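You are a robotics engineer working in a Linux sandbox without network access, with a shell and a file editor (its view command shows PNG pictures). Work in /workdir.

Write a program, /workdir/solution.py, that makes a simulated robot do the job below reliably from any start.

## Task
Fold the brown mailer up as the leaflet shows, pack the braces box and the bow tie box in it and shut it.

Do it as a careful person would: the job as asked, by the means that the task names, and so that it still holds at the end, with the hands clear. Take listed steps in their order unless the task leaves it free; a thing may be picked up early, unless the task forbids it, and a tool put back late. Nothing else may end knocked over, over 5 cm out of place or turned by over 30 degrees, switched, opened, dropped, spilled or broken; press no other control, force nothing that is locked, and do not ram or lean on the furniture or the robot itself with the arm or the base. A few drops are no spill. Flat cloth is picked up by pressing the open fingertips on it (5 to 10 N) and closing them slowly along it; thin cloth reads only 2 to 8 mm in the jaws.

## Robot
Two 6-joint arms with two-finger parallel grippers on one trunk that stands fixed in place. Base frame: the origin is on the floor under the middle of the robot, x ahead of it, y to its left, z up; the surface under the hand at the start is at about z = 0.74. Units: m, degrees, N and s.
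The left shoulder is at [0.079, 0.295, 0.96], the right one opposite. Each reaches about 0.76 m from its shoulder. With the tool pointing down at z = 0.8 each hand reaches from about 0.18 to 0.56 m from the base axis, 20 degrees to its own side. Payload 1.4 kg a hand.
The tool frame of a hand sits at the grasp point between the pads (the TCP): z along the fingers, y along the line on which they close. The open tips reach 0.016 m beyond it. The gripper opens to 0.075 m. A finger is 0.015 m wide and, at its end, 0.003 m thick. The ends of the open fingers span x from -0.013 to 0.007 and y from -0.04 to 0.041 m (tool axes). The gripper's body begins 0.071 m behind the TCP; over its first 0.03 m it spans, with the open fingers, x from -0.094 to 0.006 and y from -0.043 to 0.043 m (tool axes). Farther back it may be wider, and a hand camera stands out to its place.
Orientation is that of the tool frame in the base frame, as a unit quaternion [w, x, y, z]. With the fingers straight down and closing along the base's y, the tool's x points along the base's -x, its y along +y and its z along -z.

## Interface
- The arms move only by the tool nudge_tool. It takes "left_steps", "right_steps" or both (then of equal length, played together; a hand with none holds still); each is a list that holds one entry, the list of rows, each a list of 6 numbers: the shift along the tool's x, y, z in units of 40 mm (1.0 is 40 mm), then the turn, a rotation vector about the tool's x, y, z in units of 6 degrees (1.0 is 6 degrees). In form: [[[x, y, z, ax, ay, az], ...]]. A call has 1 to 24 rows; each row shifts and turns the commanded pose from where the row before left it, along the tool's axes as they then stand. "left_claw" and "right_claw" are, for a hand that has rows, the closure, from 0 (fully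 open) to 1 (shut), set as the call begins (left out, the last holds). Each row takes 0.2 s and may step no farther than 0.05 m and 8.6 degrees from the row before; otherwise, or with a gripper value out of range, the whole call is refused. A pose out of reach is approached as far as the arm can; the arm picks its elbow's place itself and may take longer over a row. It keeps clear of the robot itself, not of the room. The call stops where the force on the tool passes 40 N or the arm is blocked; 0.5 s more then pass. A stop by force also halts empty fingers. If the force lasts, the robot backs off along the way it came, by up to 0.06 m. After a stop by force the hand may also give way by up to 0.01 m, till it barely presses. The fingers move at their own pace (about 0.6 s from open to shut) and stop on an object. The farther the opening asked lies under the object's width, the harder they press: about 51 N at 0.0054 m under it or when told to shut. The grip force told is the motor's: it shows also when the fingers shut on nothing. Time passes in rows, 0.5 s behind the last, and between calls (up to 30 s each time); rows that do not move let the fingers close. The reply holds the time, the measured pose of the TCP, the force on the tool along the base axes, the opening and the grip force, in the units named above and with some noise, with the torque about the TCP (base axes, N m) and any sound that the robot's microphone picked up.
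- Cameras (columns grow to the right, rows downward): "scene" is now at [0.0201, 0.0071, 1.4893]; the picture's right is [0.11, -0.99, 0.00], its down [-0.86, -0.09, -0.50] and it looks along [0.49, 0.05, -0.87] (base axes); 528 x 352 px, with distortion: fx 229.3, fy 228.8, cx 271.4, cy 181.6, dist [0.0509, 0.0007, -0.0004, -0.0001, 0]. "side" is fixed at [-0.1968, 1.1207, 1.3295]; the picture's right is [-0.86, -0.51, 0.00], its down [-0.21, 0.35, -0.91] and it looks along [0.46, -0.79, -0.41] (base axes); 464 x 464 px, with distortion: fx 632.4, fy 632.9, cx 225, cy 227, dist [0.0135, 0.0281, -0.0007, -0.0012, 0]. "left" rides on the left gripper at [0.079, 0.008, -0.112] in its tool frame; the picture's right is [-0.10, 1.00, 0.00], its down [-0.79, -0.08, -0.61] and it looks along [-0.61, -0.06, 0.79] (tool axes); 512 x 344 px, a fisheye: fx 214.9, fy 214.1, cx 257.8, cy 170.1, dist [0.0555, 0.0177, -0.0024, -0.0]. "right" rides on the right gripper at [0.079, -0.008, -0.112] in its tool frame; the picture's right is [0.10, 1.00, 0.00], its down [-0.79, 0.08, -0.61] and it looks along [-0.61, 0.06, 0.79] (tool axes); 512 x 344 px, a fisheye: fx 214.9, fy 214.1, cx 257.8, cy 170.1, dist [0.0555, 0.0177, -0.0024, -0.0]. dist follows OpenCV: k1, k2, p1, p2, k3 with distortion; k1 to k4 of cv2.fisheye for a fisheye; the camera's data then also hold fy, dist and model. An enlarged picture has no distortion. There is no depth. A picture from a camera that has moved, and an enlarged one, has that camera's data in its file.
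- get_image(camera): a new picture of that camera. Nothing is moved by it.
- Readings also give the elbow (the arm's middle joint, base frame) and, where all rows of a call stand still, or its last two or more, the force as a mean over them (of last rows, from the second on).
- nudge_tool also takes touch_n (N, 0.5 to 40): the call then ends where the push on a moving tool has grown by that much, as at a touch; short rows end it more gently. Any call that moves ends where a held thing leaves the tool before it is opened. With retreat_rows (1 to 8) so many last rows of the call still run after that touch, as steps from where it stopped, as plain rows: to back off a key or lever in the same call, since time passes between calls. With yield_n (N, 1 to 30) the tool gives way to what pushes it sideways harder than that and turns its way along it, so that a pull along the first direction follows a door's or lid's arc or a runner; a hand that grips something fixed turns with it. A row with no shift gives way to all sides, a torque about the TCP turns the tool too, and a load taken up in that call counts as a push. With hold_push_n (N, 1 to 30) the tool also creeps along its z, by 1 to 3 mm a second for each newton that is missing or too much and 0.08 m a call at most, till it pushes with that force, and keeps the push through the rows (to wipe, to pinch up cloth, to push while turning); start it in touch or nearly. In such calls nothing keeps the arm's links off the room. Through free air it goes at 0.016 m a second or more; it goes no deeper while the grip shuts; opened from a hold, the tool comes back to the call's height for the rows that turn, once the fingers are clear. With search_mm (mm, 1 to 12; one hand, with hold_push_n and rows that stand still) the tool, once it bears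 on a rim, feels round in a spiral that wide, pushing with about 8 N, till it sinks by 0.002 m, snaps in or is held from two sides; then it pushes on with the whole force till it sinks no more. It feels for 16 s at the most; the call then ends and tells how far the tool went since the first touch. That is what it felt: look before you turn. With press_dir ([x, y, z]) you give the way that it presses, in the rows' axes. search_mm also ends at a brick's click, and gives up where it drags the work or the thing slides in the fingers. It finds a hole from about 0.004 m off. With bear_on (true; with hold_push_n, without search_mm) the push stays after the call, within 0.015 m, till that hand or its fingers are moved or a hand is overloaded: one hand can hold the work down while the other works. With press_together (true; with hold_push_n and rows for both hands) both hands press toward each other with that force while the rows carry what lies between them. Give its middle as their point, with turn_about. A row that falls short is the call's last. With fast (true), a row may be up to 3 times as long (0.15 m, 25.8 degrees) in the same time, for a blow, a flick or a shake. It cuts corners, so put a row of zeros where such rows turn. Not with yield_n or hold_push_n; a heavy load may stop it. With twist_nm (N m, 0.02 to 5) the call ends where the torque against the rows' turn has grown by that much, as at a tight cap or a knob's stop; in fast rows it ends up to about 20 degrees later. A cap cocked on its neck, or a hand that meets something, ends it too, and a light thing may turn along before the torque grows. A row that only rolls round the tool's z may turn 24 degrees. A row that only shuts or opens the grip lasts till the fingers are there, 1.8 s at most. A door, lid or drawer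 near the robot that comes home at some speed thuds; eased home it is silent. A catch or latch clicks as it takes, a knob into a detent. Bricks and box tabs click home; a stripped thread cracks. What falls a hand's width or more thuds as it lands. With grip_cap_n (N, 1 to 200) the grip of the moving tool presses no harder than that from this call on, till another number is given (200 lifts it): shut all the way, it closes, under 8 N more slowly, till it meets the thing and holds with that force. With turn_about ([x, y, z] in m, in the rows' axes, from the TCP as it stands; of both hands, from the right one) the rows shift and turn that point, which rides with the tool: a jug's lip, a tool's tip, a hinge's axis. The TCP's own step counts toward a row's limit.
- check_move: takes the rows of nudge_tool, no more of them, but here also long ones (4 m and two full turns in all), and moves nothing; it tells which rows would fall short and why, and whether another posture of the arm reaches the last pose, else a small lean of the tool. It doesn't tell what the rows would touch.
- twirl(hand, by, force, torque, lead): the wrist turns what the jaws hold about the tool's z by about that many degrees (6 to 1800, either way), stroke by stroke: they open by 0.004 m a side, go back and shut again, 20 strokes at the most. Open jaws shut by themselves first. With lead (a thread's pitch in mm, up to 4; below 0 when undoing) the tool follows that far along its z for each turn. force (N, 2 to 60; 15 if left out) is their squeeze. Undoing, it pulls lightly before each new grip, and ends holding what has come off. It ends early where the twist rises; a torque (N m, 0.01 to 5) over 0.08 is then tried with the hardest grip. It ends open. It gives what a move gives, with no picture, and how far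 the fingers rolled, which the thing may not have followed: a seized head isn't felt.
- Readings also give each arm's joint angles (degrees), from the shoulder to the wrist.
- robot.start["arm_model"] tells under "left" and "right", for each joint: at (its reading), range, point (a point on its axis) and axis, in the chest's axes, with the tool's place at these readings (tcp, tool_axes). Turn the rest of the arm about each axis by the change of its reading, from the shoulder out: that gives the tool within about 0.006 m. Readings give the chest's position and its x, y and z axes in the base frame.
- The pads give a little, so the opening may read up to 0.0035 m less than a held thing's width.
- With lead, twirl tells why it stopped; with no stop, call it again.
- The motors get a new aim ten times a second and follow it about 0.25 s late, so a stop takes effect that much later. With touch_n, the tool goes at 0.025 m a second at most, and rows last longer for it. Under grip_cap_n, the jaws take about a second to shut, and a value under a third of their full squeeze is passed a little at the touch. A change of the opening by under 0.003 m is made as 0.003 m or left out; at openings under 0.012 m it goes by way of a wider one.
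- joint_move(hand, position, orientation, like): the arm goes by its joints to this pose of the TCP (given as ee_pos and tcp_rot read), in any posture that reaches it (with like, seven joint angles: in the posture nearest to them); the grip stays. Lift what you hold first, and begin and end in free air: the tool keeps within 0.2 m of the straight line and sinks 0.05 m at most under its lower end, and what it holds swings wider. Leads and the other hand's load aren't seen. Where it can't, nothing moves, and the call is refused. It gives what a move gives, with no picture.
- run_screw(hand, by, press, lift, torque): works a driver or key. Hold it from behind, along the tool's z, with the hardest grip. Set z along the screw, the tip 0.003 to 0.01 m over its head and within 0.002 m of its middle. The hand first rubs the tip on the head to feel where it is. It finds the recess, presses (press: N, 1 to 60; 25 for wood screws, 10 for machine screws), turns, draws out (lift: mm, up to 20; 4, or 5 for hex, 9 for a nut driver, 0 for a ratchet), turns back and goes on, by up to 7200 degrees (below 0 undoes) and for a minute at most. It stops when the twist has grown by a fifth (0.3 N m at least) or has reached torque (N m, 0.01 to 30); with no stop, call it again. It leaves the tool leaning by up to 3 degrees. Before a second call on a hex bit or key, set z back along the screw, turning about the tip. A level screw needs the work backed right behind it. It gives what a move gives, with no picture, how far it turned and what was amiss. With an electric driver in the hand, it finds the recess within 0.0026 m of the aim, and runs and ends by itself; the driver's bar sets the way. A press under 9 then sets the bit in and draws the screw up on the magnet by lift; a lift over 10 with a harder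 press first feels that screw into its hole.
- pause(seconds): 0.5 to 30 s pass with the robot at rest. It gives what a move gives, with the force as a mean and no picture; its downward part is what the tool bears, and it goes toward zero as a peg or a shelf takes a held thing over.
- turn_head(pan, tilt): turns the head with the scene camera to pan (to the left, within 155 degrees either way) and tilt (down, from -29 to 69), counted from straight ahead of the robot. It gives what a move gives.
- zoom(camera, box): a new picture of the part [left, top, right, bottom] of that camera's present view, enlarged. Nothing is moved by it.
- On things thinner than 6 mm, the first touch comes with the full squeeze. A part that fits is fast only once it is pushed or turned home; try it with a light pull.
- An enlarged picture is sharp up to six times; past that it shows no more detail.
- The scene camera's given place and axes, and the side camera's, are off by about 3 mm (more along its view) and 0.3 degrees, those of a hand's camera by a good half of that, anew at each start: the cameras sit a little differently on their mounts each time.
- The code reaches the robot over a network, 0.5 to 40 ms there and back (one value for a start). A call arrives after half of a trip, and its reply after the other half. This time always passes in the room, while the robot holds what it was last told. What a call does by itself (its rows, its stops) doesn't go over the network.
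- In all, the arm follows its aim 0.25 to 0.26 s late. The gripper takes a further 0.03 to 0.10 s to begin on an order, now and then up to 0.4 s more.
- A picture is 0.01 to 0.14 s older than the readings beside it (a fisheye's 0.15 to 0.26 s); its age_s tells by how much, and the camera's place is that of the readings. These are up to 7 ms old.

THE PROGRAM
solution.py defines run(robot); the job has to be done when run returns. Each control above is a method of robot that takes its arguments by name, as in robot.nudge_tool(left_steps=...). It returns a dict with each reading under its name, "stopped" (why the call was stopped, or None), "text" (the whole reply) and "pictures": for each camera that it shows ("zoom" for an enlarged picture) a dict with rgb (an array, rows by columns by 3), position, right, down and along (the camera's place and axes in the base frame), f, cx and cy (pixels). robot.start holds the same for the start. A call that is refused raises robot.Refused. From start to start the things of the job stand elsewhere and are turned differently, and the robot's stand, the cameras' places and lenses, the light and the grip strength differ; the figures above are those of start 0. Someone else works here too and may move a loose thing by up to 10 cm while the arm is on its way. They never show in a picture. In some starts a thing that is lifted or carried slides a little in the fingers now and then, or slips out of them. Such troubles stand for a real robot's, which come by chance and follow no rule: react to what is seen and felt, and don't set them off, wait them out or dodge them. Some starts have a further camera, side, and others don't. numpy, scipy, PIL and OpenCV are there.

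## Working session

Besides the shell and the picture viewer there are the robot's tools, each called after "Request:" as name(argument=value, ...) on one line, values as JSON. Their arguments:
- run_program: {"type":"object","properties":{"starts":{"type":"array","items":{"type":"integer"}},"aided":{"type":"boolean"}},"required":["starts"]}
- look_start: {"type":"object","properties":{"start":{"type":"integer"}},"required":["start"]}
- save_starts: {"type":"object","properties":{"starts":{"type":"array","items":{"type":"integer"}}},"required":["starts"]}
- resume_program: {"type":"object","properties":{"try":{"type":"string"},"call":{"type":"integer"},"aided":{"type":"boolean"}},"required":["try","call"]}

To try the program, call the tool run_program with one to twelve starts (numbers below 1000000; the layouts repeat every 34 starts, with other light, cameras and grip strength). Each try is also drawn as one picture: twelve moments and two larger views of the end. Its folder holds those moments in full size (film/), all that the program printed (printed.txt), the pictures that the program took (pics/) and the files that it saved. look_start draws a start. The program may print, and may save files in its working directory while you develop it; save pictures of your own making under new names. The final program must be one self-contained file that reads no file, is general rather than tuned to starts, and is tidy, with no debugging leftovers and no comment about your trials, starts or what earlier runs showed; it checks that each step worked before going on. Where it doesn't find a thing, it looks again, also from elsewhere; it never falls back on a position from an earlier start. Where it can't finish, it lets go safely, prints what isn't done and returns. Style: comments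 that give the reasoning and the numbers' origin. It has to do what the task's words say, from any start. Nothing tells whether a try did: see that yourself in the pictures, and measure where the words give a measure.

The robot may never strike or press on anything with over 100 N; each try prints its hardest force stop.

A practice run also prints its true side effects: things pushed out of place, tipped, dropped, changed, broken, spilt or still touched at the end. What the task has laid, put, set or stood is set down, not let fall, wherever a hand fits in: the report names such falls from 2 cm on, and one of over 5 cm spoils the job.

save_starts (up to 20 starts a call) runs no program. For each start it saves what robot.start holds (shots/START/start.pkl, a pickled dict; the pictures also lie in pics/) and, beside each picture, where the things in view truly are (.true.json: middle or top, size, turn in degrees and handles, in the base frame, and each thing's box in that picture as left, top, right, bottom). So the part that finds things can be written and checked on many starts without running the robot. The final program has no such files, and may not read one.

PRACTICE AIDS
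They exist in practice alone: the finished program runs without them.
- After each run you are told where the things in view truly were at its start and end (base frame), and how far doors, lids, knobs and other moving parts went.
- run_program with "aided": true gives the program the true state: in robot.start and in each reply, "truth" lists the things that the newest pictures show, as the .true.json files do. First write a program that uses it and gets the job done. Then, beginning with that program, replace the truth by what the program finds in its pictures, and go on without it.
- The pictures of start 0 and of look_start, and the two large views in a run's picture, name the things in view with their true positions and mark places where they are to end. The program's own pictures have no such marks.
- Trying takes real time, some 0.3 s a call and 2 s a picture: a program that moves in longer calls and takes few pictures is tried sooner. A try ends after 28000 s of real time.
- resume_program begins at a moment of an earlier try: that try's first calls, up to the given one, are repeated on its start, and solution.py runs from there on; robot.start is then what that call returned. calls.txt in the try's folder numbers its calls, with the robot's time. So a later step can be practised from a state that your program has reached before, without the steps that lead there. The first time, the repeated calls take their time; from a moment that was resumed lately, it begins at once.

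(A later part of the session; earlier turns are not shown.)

View /workdir/v/m.png

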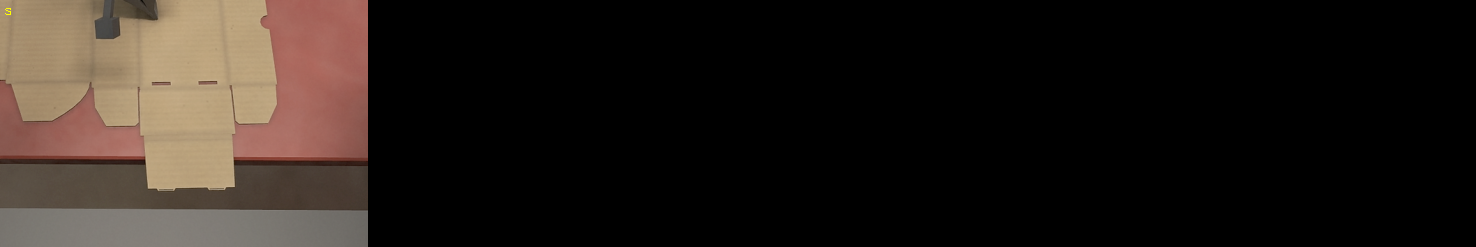

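```bash
cd /workdir; ls; ls dev runs; cat dev/base.py
```

```text
dev
geo.py
pics
runs
shots
solution.py
start0
v
dev:
L
__pycache__
base.py
mont.py
t1.py
t2.py
t3.py

runs:
003_start2
004_start2
005_start2
006_start2
007_start2
008_start2
009_start2
010_start2
011_start2
012_start2
013_start2
014_start6
import numpy as np, cv2, time, json, pickle
from scipy.spatial.transform import Rotation as Rot
np.set_printoptions(precision=4, suppress=True, linewidth=200)
def q2R(q): return Rot.from_quat([q[1],q[2],q[3],q[0]]).as_matrix()
def R2q(R):
    x,y,z,w=Rot.from_matrix(R).as_quat(); return [float(w),float(x),float(y),float(z)]
def rv(v): return Rot.from_rotvec(np.asarray(v,float)).as_matrix()
def logR(R): return Rot.from_matrix(R).as_rotvec()
def Rx(a): return rv([np.radians(a),0,0])
def Ry(a): return rv([0,np.radians(a),0])
def Rz(a): return rv([0,0,np.radians(a)])
def unit(v): v=np.asarray(v,float); return v/np.linalg.norm(v)
DOWN=np.diag([-1.,1,-1])
def project(cam,P):
    P=np.atleast_2d(np.asarray(P,float))-cam['position']
    x,y,z=P@cam['right'],P@cam['down'],P@cam['along']
    d=cam.get('dist'); m=cam.get('model')
    if m=='fisheye':
        r=np.hypot(x,y)+1e-12; t=np.arctan2(r,z); t2=t*t
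        k=t*(1+t2*(d[0]+t2*(d[1]+t2*(d[2]+t2*d[3]))))/r; u,v=x*k,y*k
    else:
        u,v=x/z,y/z
        if d is not None:
            r2=u*u+v*v; k=1+r2*(d[0]+r2*(d[1]+r2*d[4]))
            u,v=u*k+2*d[2]*u*v+d[3]*(r2+2*u*u), v*k+d[2]*(r2+2*v*v)+2*d[3]*u*v
    return np.c_[cam['cx']+cam['f']*u,cam['cy']+cam.get('fy',cam['f'])*v]
def rays(cam,uv):
    uv=np.atleast_2d(np.asarray(uv,float))
    u=(uv[:,0]-cam['cx'])/cam['f']; v=(uv[:,1]-cam['cy'])/cam.get('fy',cam['f'])
    d=cam.get('dist'); m=cam.get('model')
    if m=='fisheye':
        td=np.hypot(u,v)+1e-12; t=td.copy()
        for _ in range(10):
            t2=t*t; t=td/(1+t2*(d[0]+t2*(d[1]+t2*(d[2]+t2*d[3]))))
        x,y,z=u/td*np.sin(t),v/td*np.sin(t),np.cos(t)
    else:
        x,y=u.copy(),v.copy()
        if d is not None:
            for _ in range(10):
                r2=x*x+y*y; k=1+r2*(d[0]+r2*(d[1]+r2*d[4]))
                x,y=(u-2*d[2]*x*y-d[3]*(r2+2*x*x))/k,(v-d[2]*(r2+2*y*y)-2*d[3]*x*y)/k
        z=np.ones_like(x)
    D=np.outer(x,cam['right'])+np.outer(y,cam['down'])+np.outer(z,cam['along'])
    return D/np.linalg.norm(D,axis=1)[:,None]
def loadcam(png):
    c=json.load(open(png[:-4]+'.json'))
    c={k:(np.array(v) if isinstance(v,list) else v) for k,v in c.items()}
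    c['rgb']=cv2.imread(png)[:,:,::-1].copy(); return c
class Kin:
    J=[0,1,3,4,5,6]
    def __init__(s,m,chest=(0,0,0.96)):
        s.at=np.array(m['at'])[s.J]; s.rng=np.array(m['range'])[s.J]
        s.pt=np.array(m['point'])[s.J]+chest; s.ax=np.array([unit(m['axis'][j]) for j in s.J])
        s.p0=np.array(m['tcp'])+chest; U,_,V=np.linalg.svd(np.array(m['tool_axes']).T); s.R0=U@V
        s.K=[np.array([[0,-a[2],a[1]],[a[2],0,-a[0]],[-a[1],a[0],0]]) for a in s.ax]; s.K2=[k@k for k in s.K]
    def fk(s,q,full=False):
        R=np.eye(3); t=np.zeros(3); A=[];P=[]
        for i in range(6):
            A.append(R@s.ax[i]); P.append(R@s.pt[i]+t)
            a=np.radians(q[i]-s.at[i]); R=R@(np.eye(3)+np.sin(a)*s.K[i]+(1-np.cos(a))*s.K2[i]); t=P[-1]-R@s.pt[i]
        p=R@s.p0+t
        return (p,R@s.R0,np.array(A),np.array(P)) if full else (p,R@s.R0)
    def ik(s,p,R,q,it=40):
        q=np.array(q,float)
        for _ in range(it):
            pp,RR,A,P=s.fk(q,True)
            e=np.r_[p-pp,0.15*cv2.Rodrigues(R@RR.T)[0].ravel()]
            if np.linalg.norm(e)<2e-5: break
            Jm=np.vstack([np.cross(A,pp-P).T,0.15*A.T])
            dq=np.degrees(np.linalg.solve(Jm.T@Jm+1e-5*np.eye(6),Jm.T@e)); dq*=min(1,25/np.abs(dq).max())
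            q=np.clip(q+dq,s.rng[:,0],s.rng[:,1])
        return q,np.linalg.norm(e)
class Bot:
    def __init__(s,robot,log='log.txt'):
        s.r=robot; s.last=robot.start; s.f=open(log,'w'); s.n=0
        s.cmd={h:s.pose(h) for h in ('left','right')}
        s.T={}; s.hist=[]
    def log(s,*a): print(*a,file=s.f,flush=True)
    def pose(s,h): return np.array(s.last[h+'_ee_pos']),q2R(s.last[h+'_tcp_rot'])
    def q(s,h): return np.array(s.last[h+'_joint angles'])[Kin.J]
    def call(s,name,**k):
        s.n+=1; r=getattr(s.r,name)(**k)
        if 'left_ee_pos' in r: s.last=r
        for t in r.get('truth',[]): s.T[t['name'].replace('brown mailer ','')]=t
        s.seen=[t['name'].replace('brown mailer ','') for t in r.get('truth',[])]
        return r
    def go(s,left=None,right=None,step=0.03,turn=7,claw={},**kw):
        """left/right: list of (p,R) waypoints, same length if both"""
        W={h:(w if isinstance(w,list) else [w]) for h,w in (('left',left),('right',right)) if w is not None}
        n=max(len(w) for w in W.values()); seq={h:[] for h in W}; cur=dict(s.cmd)
        for i in range(n):
            tg={h:w[min(i,len(w)-1)] for h,w in W.items()}
            k=max(1,*[int(np.ceil(max(np.linalg.norm(tg[h][0]-cur[h][0])/step,np.degrees(np.linalg.norm(logR(cur[h][1].T@tg[h][1])))/turn)-1e-6)) for h in W])
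            for h in W:
                d=logR(cur[h][1].T@tg[h][1])
                seq[h]+=[(cur[h][0]+(tg[h][0]-cur[h][0])*j/k,cur[h][1]@rv(d*j/k)) for j in range(1,k+1)]
                cur[h]=(np.array(tg[h][0],float),tg[h][1])
        N=len(next(iter(seq.values())))
        for a in range(0,N,24):
            k=dict(kw)
            for h in W:
                rows=[];p,R=s.cmd[h]
                for p2,R2 in seq[h][a:a+24]:
                    rows.append([float(x) for x in np.r_[R.T@(p2-p)/0.04,np.degrees(logR(R.T@R2))/6]]); p,R=p2,R2
                k[h+'_steps']=[rows]; s.cmd[h]=(p,R)
                if h in claw: k[h+'_claw']=claw[h]
            r=s.call('nudge_tool',**k)
            ex=[l for l in r['text'].split('\n') if not any(l.startswith(x) for x in ('time','left_','right_','chest','head','left joints','right joints','stops so far'))]
            if ex or r['stopped']: s.log('   >>',s.n,r['stopped'],ex)
            s.hist.append((dict(s.cmd),{k:v for k,v in r.items() if k.startswith(('left_','right_'))})); pickle.dump((s.r.start.get('arm_model'),s.hist),open('hist.pkl','wb'))
            if r['stopped']:
                for h in W: s.cmd[h]=s.pose(h)
                break
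        return r
    def rep(s,h,tag=''):
        p,R=s.pose(h); s.log(s.n,tag,h,'p',p*1000,'err',((p-s.cmd[h][0])*1000).round(1),np.degrees(logR(R@s.cmd[h][1].T)).round(1),'F',s.last[h+'_ft_force'],'gap',s.last[h+'_finger_gap'],'q',s.q(h))
    def pic(s,cam,name=None):
        p=s.call('get_image',camera=cam)['pictures'][cam]
        if name: s.save(name,p)
        return p
    def save(s,name,p):
        cv2.imwrite(name+'.png',p['rgb'][:,:,::-1]); d={k:(v.tolist() if hasattr(v,'tolist') else v) for k,v in p.items() if k!='rgb'}
        d['read']={k:v for k,v in s.last.items() if k.startswith(('left_','right_'))}; d['truth']={k:s.T[k] for k in s.seen}
        json.dump(d,open(name+'.json','w'))
    def zoomat(s,cam,P,rad,name=None):
        if not hasattr(s,'cams'): s.cams={}
        if cam not in s.cams or cam in('left','right'): s.cams[cam]=s.pic(cam)
        c=s.cams[cam]; u,v=project(c,P)[0]; r=rad*c['f']/np.linalg.norm(P-c['position']); H,W=c['rgb'].shape[:2]
        w=r*W/H
        p=s.call('zoom',camera=cam,box=[float(max(0,u-w)),float(max(0,v-r)),float(min(W,u+w)),float(min(H,v+r))])['pictures']['zoom']
        if name: s.save(name,p)
        return p
    def angles(s,tag=''):
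        ab=lambda n:''.join(w[0] for w in n.split()) if n not in('lid',) else n
        m=s.T.get('brown mailer',{})
        s.log(s.n,'ANG',tag,m.get('centre'),m.get('yaw'),'tilt',m.get('tilt'),' '.join(f"{ab(n)}={s.T[n]['now']:.0f}" for n in sorted(s.seen) if 'now' in s.T[n]))
def frame(z,x):
    z=unit(z); x=np.asarray(x,float); x=unit(x-z*(x@z)); return np.c_[x,np.cross(z,x),z]
class M:
    """mailer frame, mm"""
    def __init__(s,c,yaw): s.c=np.r_[c[0],c[1],0.74]; s.R=Rz(yaw); s.yaw=yaw
    def p(s,*v): return s.c+s.R@np.array(v,float)/1000
    def d(s,*v): return s.R@np.array(v,float)
    def inv(s,P): return s.R.T@(np.asarray(P)-s.c)*1000
def tip(P,R,off=(1,0,16)): return (np.asarray(P)-R@np.array(off)/1000,R)
def tipof(b,h,off=(1,0,16)):
    p,R=b.pose(h); return p+R@np.array(off)/1000
def touch(b,h,P,R,off=(1,0,16),z_from=0.012,lag=0.002):
    """lower the tip over P till it lags; returns the contact height (reading)"""
    z=P[2]+z_from
    b.go(**{h:[tip(np.r_[P[:2],z+0.004],R,off),tip(np.r_[P[:2],z],R,off)]})
    prev=tipof(b,h,off)[2]; e0=prev-z
    for i in range(16):
        z-=0.002
        b.go(**{h:tip(np.r_[P[:2],z],R,off)})
        now=tipof(b,h,off)[2]
        if now-z-e0>lag and b.last[h+'_ft_force'][2]>2.5: break
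    return now+0.0005
def ang(b,*names): return [round(b.T[n]['now']) if n in b.T else None for n in names]
```

```bash
cd /workdir; cat solution.py; cat dev/mont.py; cat dev/L; cat shots/2/pics/000_scene.true.json | head -150
```

```text
import sys; sys.path.insert(0,'/workdir/dev')
from base import *
def run(robot):
    b=Bot(robot); m=M((0.435,-0.064),1)
    RL=frame(m.d(0,-0.4,-1),m.d(-1,0,0))
    b.go(left=tip(m.p(10,30,80),RL),claw={'left':1})
    b.go(left=[tip(m.p(10,30,10),RL)]*2)
    b.go(left=[tip(m.p(10,30,-8),RL)]*2,step=0.005)
    b.zoomat('scene',m.p(-100,0,20),0.17)
    A=lambda:ang(b,'left outer wall','left wall top','left inner wall')+[b.T['brown mailer']['tilt']]
    R=frame(m.d(0.4,1,-0.7),m.d(-1,0.3,0))
    def step(x,y,z,R=R):
        b.go(right=[tip(m.p(x,y,z),R)]*2,step=0.01,turn=4,claw={'right':1})
        b.log('R',x,y,z,m.inv(tipof(b,'right')).round(1),b.last['right_ft_force'],A())
    b.go(right=tip(m.p(-215,-90,120),R))
    for a in ((-215,-70,20),(-215,-62,-18),(-211,-40,-18),(-211,-40,10),(-195,-20,15),(-190,-20,30)): step(*a)
    b.zoomat('scene',m.p(-150,0,20),0.15,'s')
    if sum(A())<8: return
    R2=frame(m.d(0.8,0.8,-0.7),m.d(-1,1,0))
    def arc(a,r=60): step(-93-r*np.cos(np.radians(a)),-10,r*np.sin(np.radians(a)),R2)
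    step(-170,-15,30,R2)
    for a in (30,45,60,45,30,15): arc(a,65)
    b.zoomat('scene',m.p(-100,0,20),0.15,'s0')
    b.call('pause',seconds=20); b.log('paused',A())
    for a in (45,70,90,70,55,40,25): arc(a,55)
    b.zoomat('scene',m.p(-100,0,20),0.15,'s1')
    b.call('pause',seconds=20); b.log('paused',A())
    for a in (60,90,110,120,100,85,70,55,40): arc(a,55)
    b.zoomat('scene',m.p(-100,0,20),0.15,'s2')
    b.call('pause',seconds=20); b.log('paused',A())
import sys,glob,cv2,numpy as np,os
# usage: mont.py out cols scale pattern...   (patterns relative to newest run unless they hold a /)
out,cols,sc=sys.argv[1],int(sys.argv[2]),float(sys.argv[3])
run=sorted(glob.glob('/workdir/runs/*'),key=lambda d:int(os.path.basename(d).split('_')[0]))[-1]
fs=[]
for p in sys.argv[4:]: fs+=sorted(glob.glob(p if p.startswith(('/','runs')) else run+'/'+p))
ims=[]
for f in fs:
    im=cv2.imread(f); W,H=int(528*sc),int(354*sc); k=min(W/im.shape[1],H/im.shape[0]); im=cv2.resize(im,None,fx=k,fy=k,interpolation=cv2.INTER_CUBIC if k>1 else cv2.INTER_AREA)
    if os.environ.get('G'): im=(255*(im/255.)**float(os.environ['G'])).astype(np.uint8)
    c=np.zeros((H,W,3),np.uint8); c[:im.shape[0],:im.shape[1]]=im[:H,:W]
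    cv2.putText(c,(os.path.basename(os.path.dirname(f))+' ' if os.environ.get('D') else '')+os.path.basename(f)[:-4],(4,14),0,0.45,(0,255,255),1); ims.append(c)
while len(ims)%cols: ims.append(np.zeros_like(ims[0]))
cv2.imwrite('/workdir/v/'+out+'.png',np.vstack([np.hstack(ims[i:i+cols]) for i in range(0,len(ims),cols)])); print(run,len(fs))
#!/bin/bash
cd /workdir; d=$(ls -d runs/* | sort -t/ -k2 -n | tail -1); cat $d/log.txt | cut -c1-${W:-220}; grep -A12 Traceback $d/printed.txt
{"time_s": 0.0, "things": [{"name": "brown mailer", "centre": [0.448, -0.141, 0.741], "size": [0.186, 0.113, 0.003], "yaw": -82.0, "tilt": 0, "foot_top_z": [0.74, 0.743], "box": [261, 166, 322, 207]}, {"name": "braces box", "centre": [0.497, -0.549, 0.749], "size": [0.12, 0.052, 0.018], "yaw": -20.0, "tilt": 0, "foot_top_z": [0.74, 0.758], "box": [390, 145, 409, 176]}, {"name": "brown mailer inside", "top": [0.452, -0.141, 0.743], "size": [0.142, 0.086], "yaw": -82.0}, {"name": "bow tie box", "centre": [0.565, 0.263, 0.749], "size": [0.11, 0.055, 0.018], "yaw": -151.0, "tilt": 0, "foot_top_z": [0.74, 0.758], "box": [160, 156, 189, 186]}, {"name": "brown mailer right inner wall", "centre": [0.476, -0.33, 0.741], "handles": [[0.479, -0.353, 0.741]], "moves": "turns", "axis": [-0.99, -0.15, 0.0], "pivot": [0.472, -0.301, 0.741], "now": 0.0, "shut_open": [90.0, 0.0], "box": [328, 160, 356, 187]}, {"name": "brown mailer right front ear", "centre": [0.38, -0.268, 0.741], "handles": [[0.387, -0.286, 0.741]], "moves": "turns", "axis": [-0.99, -0.15, 0.0], "pivot": [0.375, -0.243, 0.741], "now": -0.0, "shut_open": [90.0, 0.0], "box": [322, 190, 341, 207]}, {"name": "brown mailer right wall top", "centre": [0.471, -0.298, 0.741], "moves": "turns", "axis": [-0.99, -0.15, 0.0], "pivot": [0.471, -0.294, 0.741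], "now": 0.0, "shut_open": [90.0, 0.0], "box": [326, 163, 340, 187]}, {"name": "brown mailer left inner wall", "centre": [0.42, 0.048, 0.741], "handles": [[0.417, 0.07, 0.741]], "moves": "turns", "axis": [0.99, 0.15, 0.0], "pivot": [0.425, 0.018, 0.741], "now": 0.0, "shut_open": [90.0, 0.0], "box": [226, 184, 250, 215]}, {"name": "brown mailer right outer wall", "centre": [0.466, -0.264, 0.741], "moves": "turns", "axis": [-0.99, -0.15, 0.0], "pivot": [0.462, -0.234, 0.741], "now": -0.0, "shut_open": [90.0, 0.0], "box": [310, 162, 339, 193]}]}
```

View /workdir/start0/pics/000_scene.png

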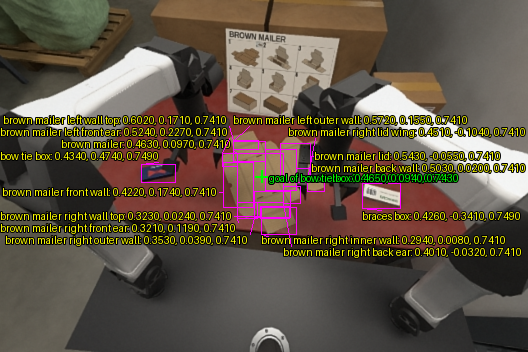

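View /workdir/v/blank.png

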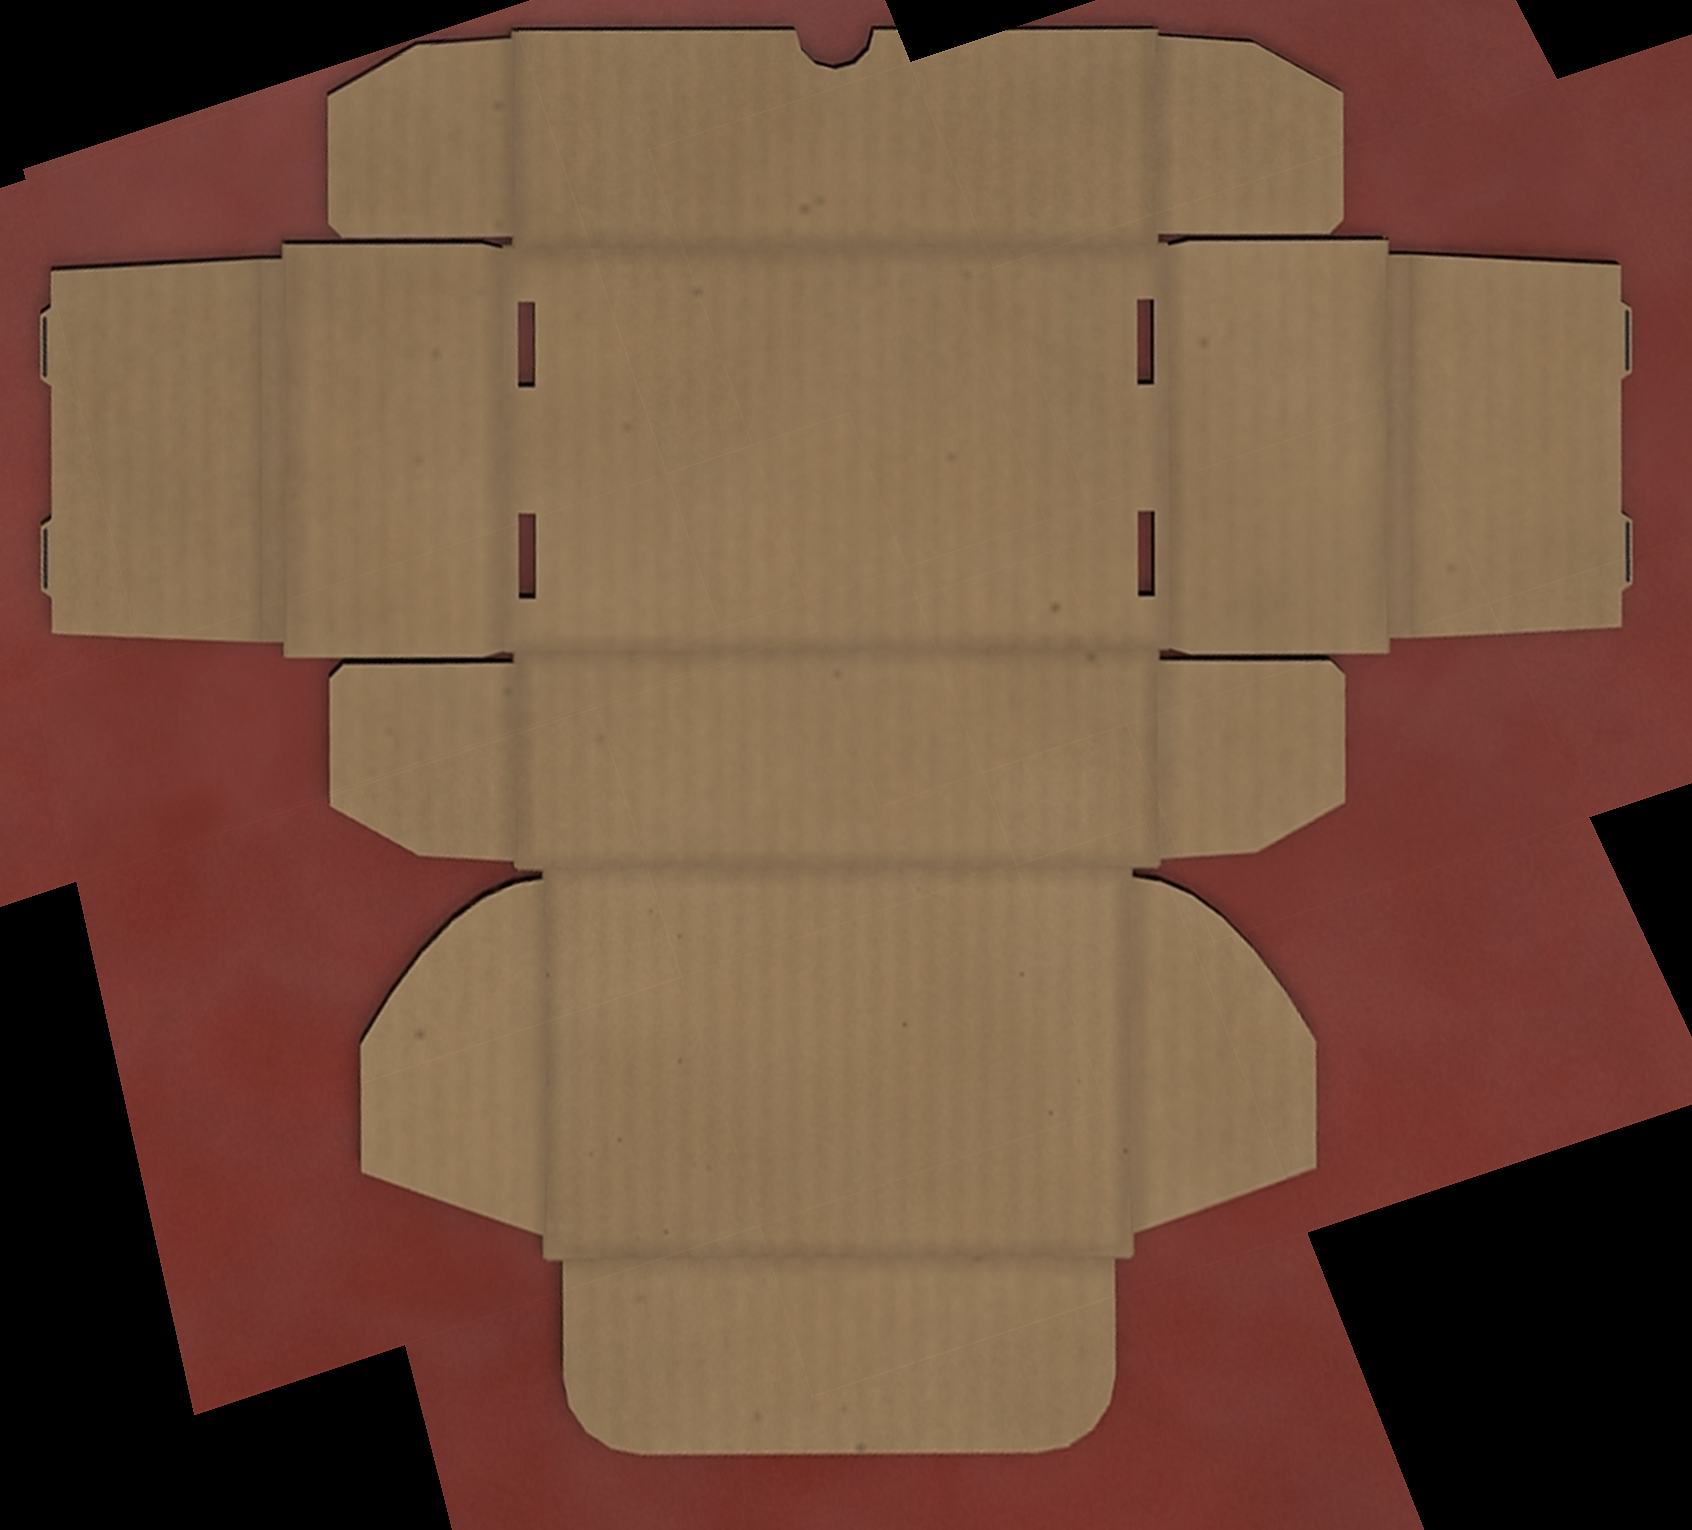

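```bash
cd /workdir; ls v; ls runs/014_start6 runs/014_start6/*/; cat runs/014_start6/printed.txt | tail -50; cat geo.py | head -50
```

```text
blank.png
grid0.png
grid1.png
grid2.png
leaf.png
m.png
top00.png
top01.png
top02.png
top03.png
top04.png
top05.png
top06.png
top07.png
top08.png
top09.png
top10.png
top11.png
top12.png
top13.png
top14.png
top15.png
top16.png
top17.png
top18.png
top19.png
top20.png
top21.png
top22.png
top23.png
top24.png
top25.png
top26.png
top27.png
top28.png
top29.png
top30.png
top31.png
top32.png
top33.png
runs/014_start6:
calls.txt
film
film.png
hist.pkl
log.txt
pics
printed.txt
s.json
s.png
solution.py

runs/014_start6/film/:
00_0s.png
01_0s.png
02_5s.png
03_5s.png
04_5s.png
05_5s.png
06_5s.png
07_11s.png
08_11s.png
09_11s.png
10_14s.png
11_14s.png

runs/014_start6/pics/:
000_left.json
000_left.png
000_right.json
000_right.png
000_scene.json
000_scene.png
000_side.json
000_side.png
005_scene.json
005_scene.png
006_zoom.json
006_zoom.png
015_zoom.json
015_zoom.png
Traceback (most recent call last):
  File "solution.py", line 18, in run
    if sum(A())<8: return
       ~~~^^^^^
TypeError: unsupported operand type(s) for +: 'int' and 'NoneType'
import json, glob, numpy as np, collections
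acc=collections.defaultdict(lambda: collections.defaultdict(list))
for s in range(34):
    th={}
    for f in glob.glob(f'shots/{s}/pics/*.true.json'):
        for t in json.load(open(f))['things']: th[t['name']]=t
    m=th['brown mailer']; c=np.array(m['centre'])
    # better yaw from pivots
    P=[(n,t) for n,t in th.items() if 'pivot' in t]
    a=np.radians(m['yaw'])
    if 'brown mailer left wall top' in th and 'brown mailer right wall top' in th:
        d=np.array(th['brown mailer right wall top']['pivot'])-th['brown mailer left wall top']['pivot']; a=np.arctan2(d[1],d[0])
    R=np.array([[np.cos(a),-np.sin(a),0],[np.sin(a),np.cos(a),0],[0,0,1]])
    for n,t in th.items():
        if 'mailer' not in n: continue
        for k in ('centre','pivot','top'):
            if k in t: acc[n][k].append(R.T@(np.array(t[k])-c))
        if 'handles' in t:
            for i,h in enumerate(t['handles']): acc[n]['h%d'%i].append(R.T@(np.array(h)-c))
        if 'axis' in t: acc[n]['axis'].append(R.T@np.array(t['axis'])/1000); acc[n]['so'].append(np.array(t['shut_open'])/1000)
for n in sorted(acc):
    print(n, {k:np.round(np.mean(v,0)*1000,1).tolist() for k,v in acc[n].items()}, len(next(iter(acc[n].values()))))
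```

View /workdir/v/leaf.png

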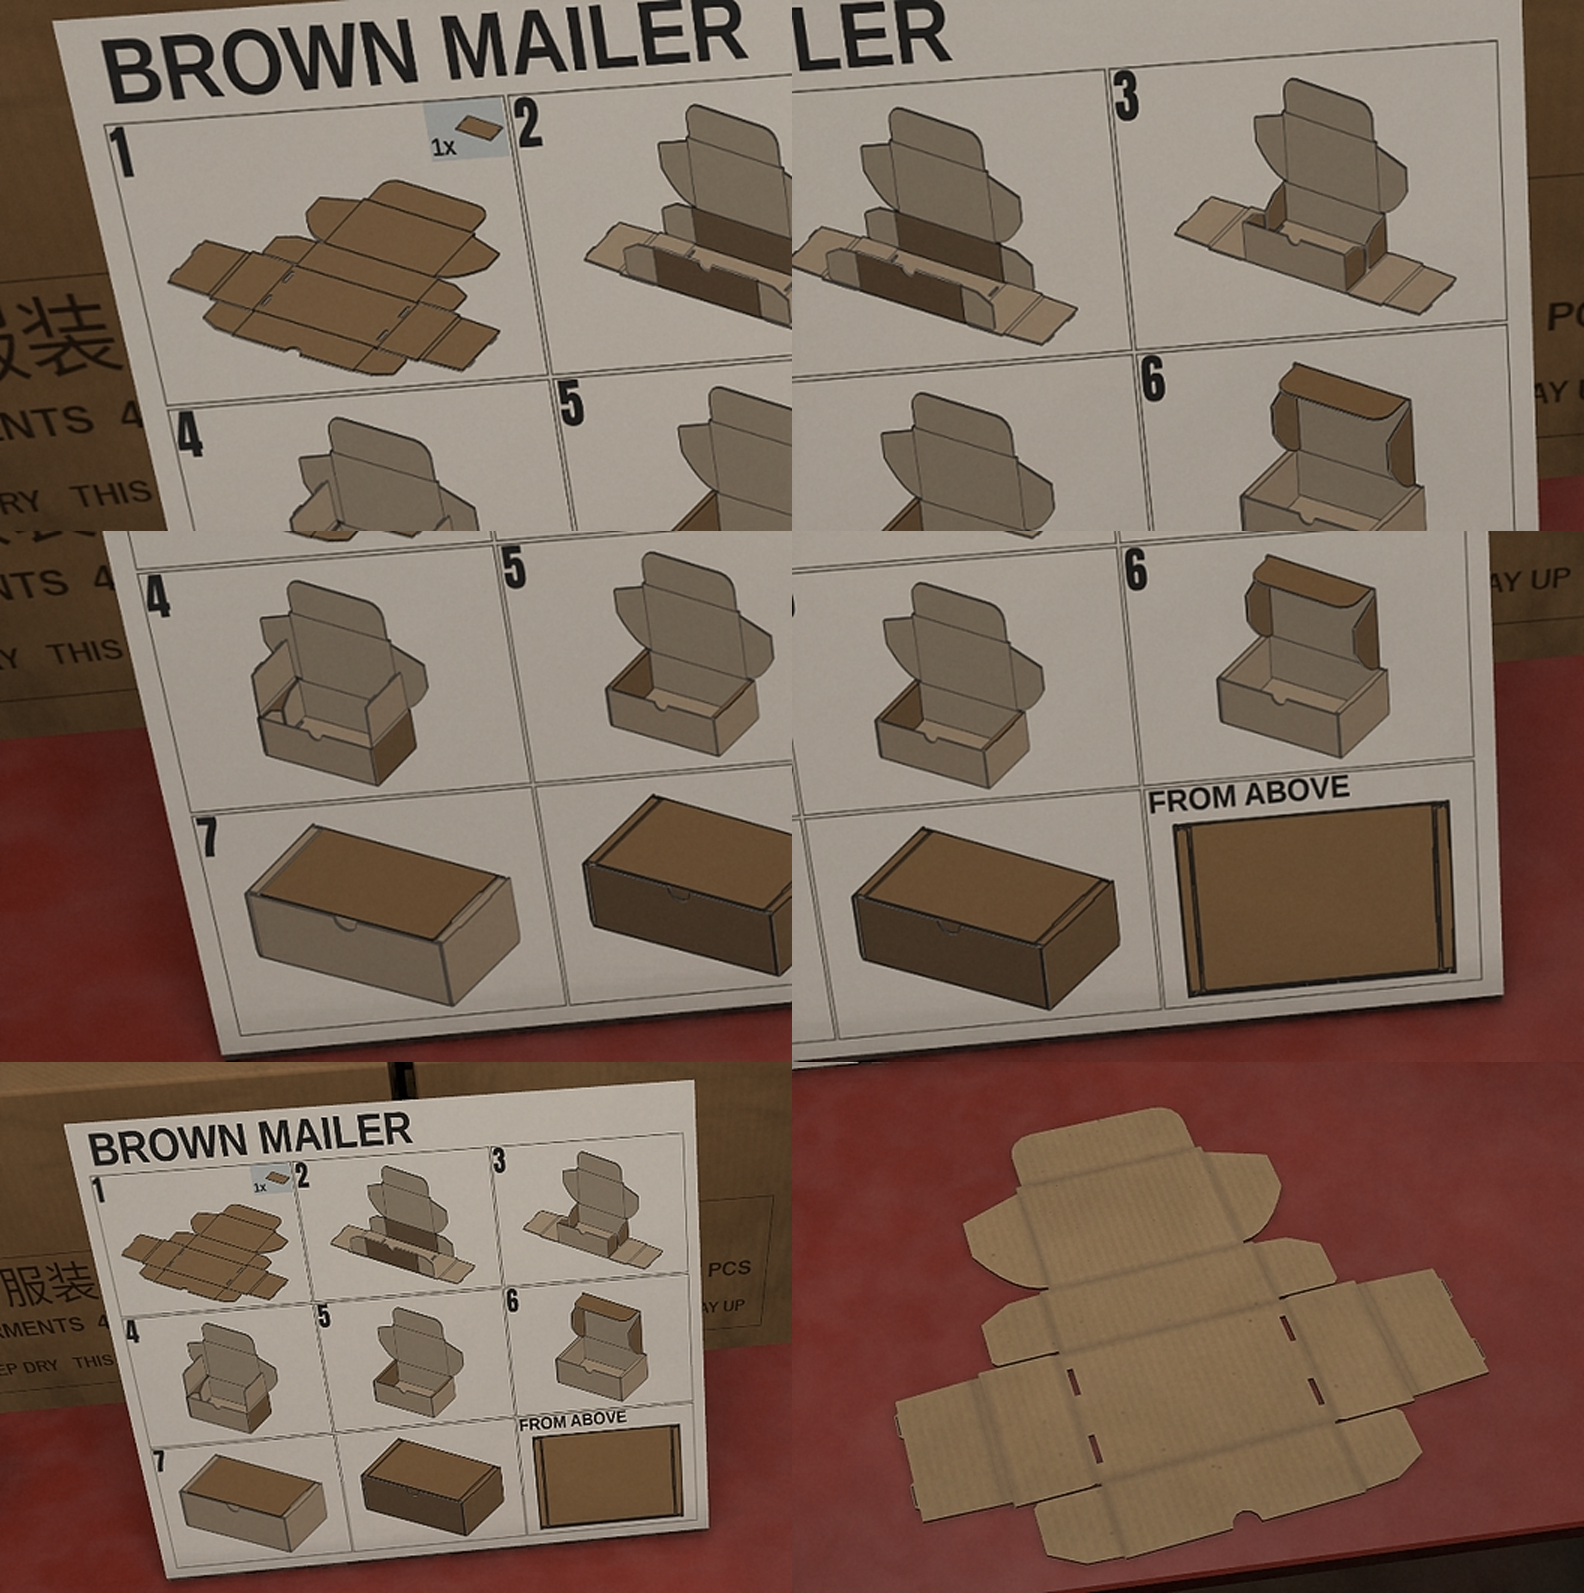

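```bash
cd /workdir; python3 geo.py; python3 - <<'E'
import json,glob
for s in range(34):
    th={}
    for f in glob.glob(f'shots/{s}/pics/*.true.json'):
        for t in json.load(open(f))['things']: th[t['name']]=t
    g=lambda n:(th[n]['centre'][:2],th[n]['yaw']) if n in th else None
    print(s,g('brown mailer'),g('braces box'),g('bow tie box'))
E
```

```text
brown mailer {'centre': [0.0, 0.0, 0.0]} 34
brown mailer back wall {'centre': [-0.2, 87.3, 0.0], 'pivot': [-0.1, 56.6, 0.0], 'axis': [1.0, 0.0, 0.0], 'so': [90.0, 0.0]} 27
brown mailer front wall {'centre': [0.0, -86.8, 0.0], 'pivot': [0.0, -56.5, 0.0], 'axis': [-1.0, -0.0, 0.0], 'so': [90.0, 0.0]} 24
brown mailer inside {'top': [-0.1, 3.9, 2.0]} 34
brown mailer left back ear {'centre': [-114.9, 85.5, 0.0], 'pivot': [-90.0, 87.7, 0.0], 'h0': [-134.5, 81.6, 0.0], 'axis': [-0.0, 1.0, 0.0], 'so': [90.0, 0.0]} 23
brown mailer left front ear {'centre': [-114.8, -85.8, 0.0], 'pivot': [-89.7, -87.9, 0.0], 'h0': [-134.3, -81.9, 0.0], 'axis': [-0.0, 1.0, 0.0], 'so': [90.0, 0.0]} 26
brown mailer left inner wall {'centre': [-191.2, -0.2, 0.0], 'pivot': [-161.1, -0.2, 0.0], 'h0': [-213.5, -0.3, 0.0], 'axis': [-0.0, 1.0, 0.0], 'so': [90.0, 0.0]} 26
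brown mailer left lid wing {'centre': [-104.8, 173.1, 0.0], 'pivot': [-82.4, 170.7, 0.0], 'h0': [-126.5, 184.4, 0.0], 'axis': [-0.0, 1.0, 0.0], 'so': [90.0, 0.0]} 16
brown mailer left outer wall {'centre': [-124.0, -0.1, 0.0], 'pivot': [-93.4, -0.1, 0.0], 'axis': [-0.0, 1.0, 0.0], 'so': [90.0, 0.0]} 27
brown mailer left wall top {'centre': [-157.9, -0.2, 0.0], 'pivot': [-154.3, -0.2, 0.0], 'axis': [-0.0, 1.0, 0.0], 'so': [90.0, 0.0]} 26
brown mailer lid {'centre': [-0.3, 172.4, 0.0], 'pivot': [-0.3, 117.5, 0.0], 'axis': [1.0, 0.0, 0.0], 'so': [90.0, 0.0]} 18
brown mailer right back ear {'centre': [114.6, 85.9, 0.0], 'pivot': [89.7, 87.9, 0.0], 'h0': [134.0, 82.0, 0.0], 'axis': [0.0, -1.0, 0.0], 'so': [90.0, 0.0]} 19
brown mailer right front ear {'centre': [114.8, -85.7, 0.0], 'pivot': [89.9, -87.8, 0.0], 'h0': [134.3, -81.8, 0.0], 'axis': [0.0, -1.0, 0.0], 'so': [90.0, 0.0]} 22
brown mailer right inner wall {'centre': [191.1, 0.0, 0.0], 'pivot': [161.0, 0.0, 0.0], 'h0': [213.3, -0.1, 0.0], 'axis': [0.0, -1.0, 0.0], 'so': [90.0, 0.0]} 19
brown mailer right lid wing {'centre': [104.1, 173.3, 0.0], 'pivot': [81.6, 171.0, 0.0], 'h0': [125.7, 184.8, 0.0], 'axis': [0.0, -1.0, 0.0], 'so': [90.0, 0.0]} 18
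brown mailer right outer wall {'centre': [124.0, -0.1, 0.0], 'pivot': [93.3, 0.1, 0.0], 'axis': [0.0, -1.0, 0.0], 'so': [90.0, 0.0]} 23
brown mailer right wall top {'centre': [157.9, -0.0, 0.0], 'pivot': [154.3, 0.0, 0.0], 'axis': [0.0, -1.0, 0.0], 'so': [90.0, 0.0]} 21
brown mailer tuck flap {'centre': [-0.7, 254.2, 0.0], 'pivot': [-0.5, 227.2, 0.0], 'h0': [-0.6, 273.3, 0.0], 'axis': [1.0, 0.0, 0.0], 'so': [90.0, 0.0]} 14
0 ([0.463, 0.097], -152.0) ([0.426, -0.341], 78.0) ([0.434, 0.474], 112.0)
1 ([0.502, -0.087], 58.0) ([0.561, -0.458], 61.0) ([0.417, 0.412], -70.0)
2 ([0.448, -0.141], -82.0) ([0.497, -0.549], -20.0) ([0.565, 0.263], -151.0)
3 ([0.405, 0.004], -142.0) ([0.326, -0.359], 177.0) ([0.437, 0.364], 86.0)
4 ([0.361, 0.025], 42.0) ([0.407, -0.316], 21.0) ([0.456, 0.374], 10.0)
5 ([0.463, -0.055], -26.0) ([0.505, -0.284], -154.0) ([0.333, 0.187], 12.0)
6 ([0.435, -0.064], 1.0) ([0.558, -0.385], -9.0) ([0.379, 0.285], 174.0)
7 ([0.461, 0.136], -14.0) ([0.438, -0.329], -13.0) ([0.294, 0.397], 35.0)
8 ([0.46, 0.067], -107.0) ([0.4, -0.363], -58.0) ([0.381, 0.378], -68.0)
9 ([0.349, 0.031], 38.0) ([0.332, -0.346], -149.0) ([0.368, 0.365], -71.0)
10 ([0.464, 0.006], -58.0) ([0.47, -0.401], 28.0) ([0.655, 0.305], 65.0)
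11 ([0.467, 0.075], -153.0) ([0.446, -0.346], -72.0) ([0.563, 0.375], 107.0)
12 ([0.405, 0.04], -155.0) ([0.371, -0.371], 172.0) ([0.373, 0.372], 50.0)
13 ([0.411, 0.033], -51.0) ([0.394, -0.361], 109.0) ([0.447, 0.335], 75.0)
14 ([0.467, -0.06], -78.0) ([0.462, -0.351], 73.0) ([0.512, 0.343], 11.0)
15 ([0.519, -0.137], 28.0) ([0.564, -0.394], 14.0) ([0.505, 0.376], 108.0)
16 ([0.395, 0.029], -44.0) ([0.38, -0.296], 103.0) ([0.487, 0.408], 73.0)
17 ([0.453, 0.07], -151.0) ([0.453, -0.288], -117.0) ([0.425, 0.322], 155.0)
18 ([0.39, -0.023], -71.0) ([0.448, -0.342], 10.0) ([0.579, 0.23], -99.0)
19 ([0.353, 0.096], 38.0) ([0.46, -0.17], 164.0) ([0.495, 0.344], 132.0)
20 ([0.427, 0.084], -65.0) ([0.435, -0.225], -173.0) ([0.479, 0.365], 11.0)
21 ([0.439, -0.086], -85.0) ([0.559, -0.339], -162.0) ([0.437, 0.261], 67.0)
22 ([0.406, -0.064], 33.0) ([0.365, -0.403], -88.0) ([0.398, 0.392], 108.0)
23 ([0.317, 0.029], -60.0) ([0.439, -0.297], 148.0) ([0.42, 0.385], 136.0)
24 ([0.359, 0.016], -64.0) ([0.31, -0.264], 125.0) ([0.415, 0.281], 70.0)
25 ([0.412, -0.033], -60.0) ([0.482, -0.405], 30.0) ([0.352, 0.284], -55.0)
26 ([0.415, 0.09], -143.0) ([0.403, -0.347], -105.0) ([0.384, 0.373], 151.0)
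27 ([0.444, -0.098], -143.0) ([0.353, -0.501], -168.0) ([0.364, 0.126], -154.0)
28 ([0.462, -0.128], -37.0) ([0.458, -0.461], -90.0) ([0.357, 0.131], -82.0)
29 ([0.49, -0.205], 38.0) ([0.405, -0.464], -39.0) ([0.497, 0.14], -120.0)
30 ([0.419, 0.064], -123.0) ([0.486, -0.277], 100.0) ([0.347, 0.428], -67.0)
31 ([0.484, -0.001], 48.0) ([0.537, -0.365], 27.0) ([0.558, 0.281], 30.0)
32 ([0.472, 0.026], -132.0) ([0.518, -0.405], 131.0) ([0.622, 0.286], -94.0)
33 ([0.35, -0.066], -94.0) ([0.349, -0.449], 81.0) ([0.418, 0.261], -157.0)
```

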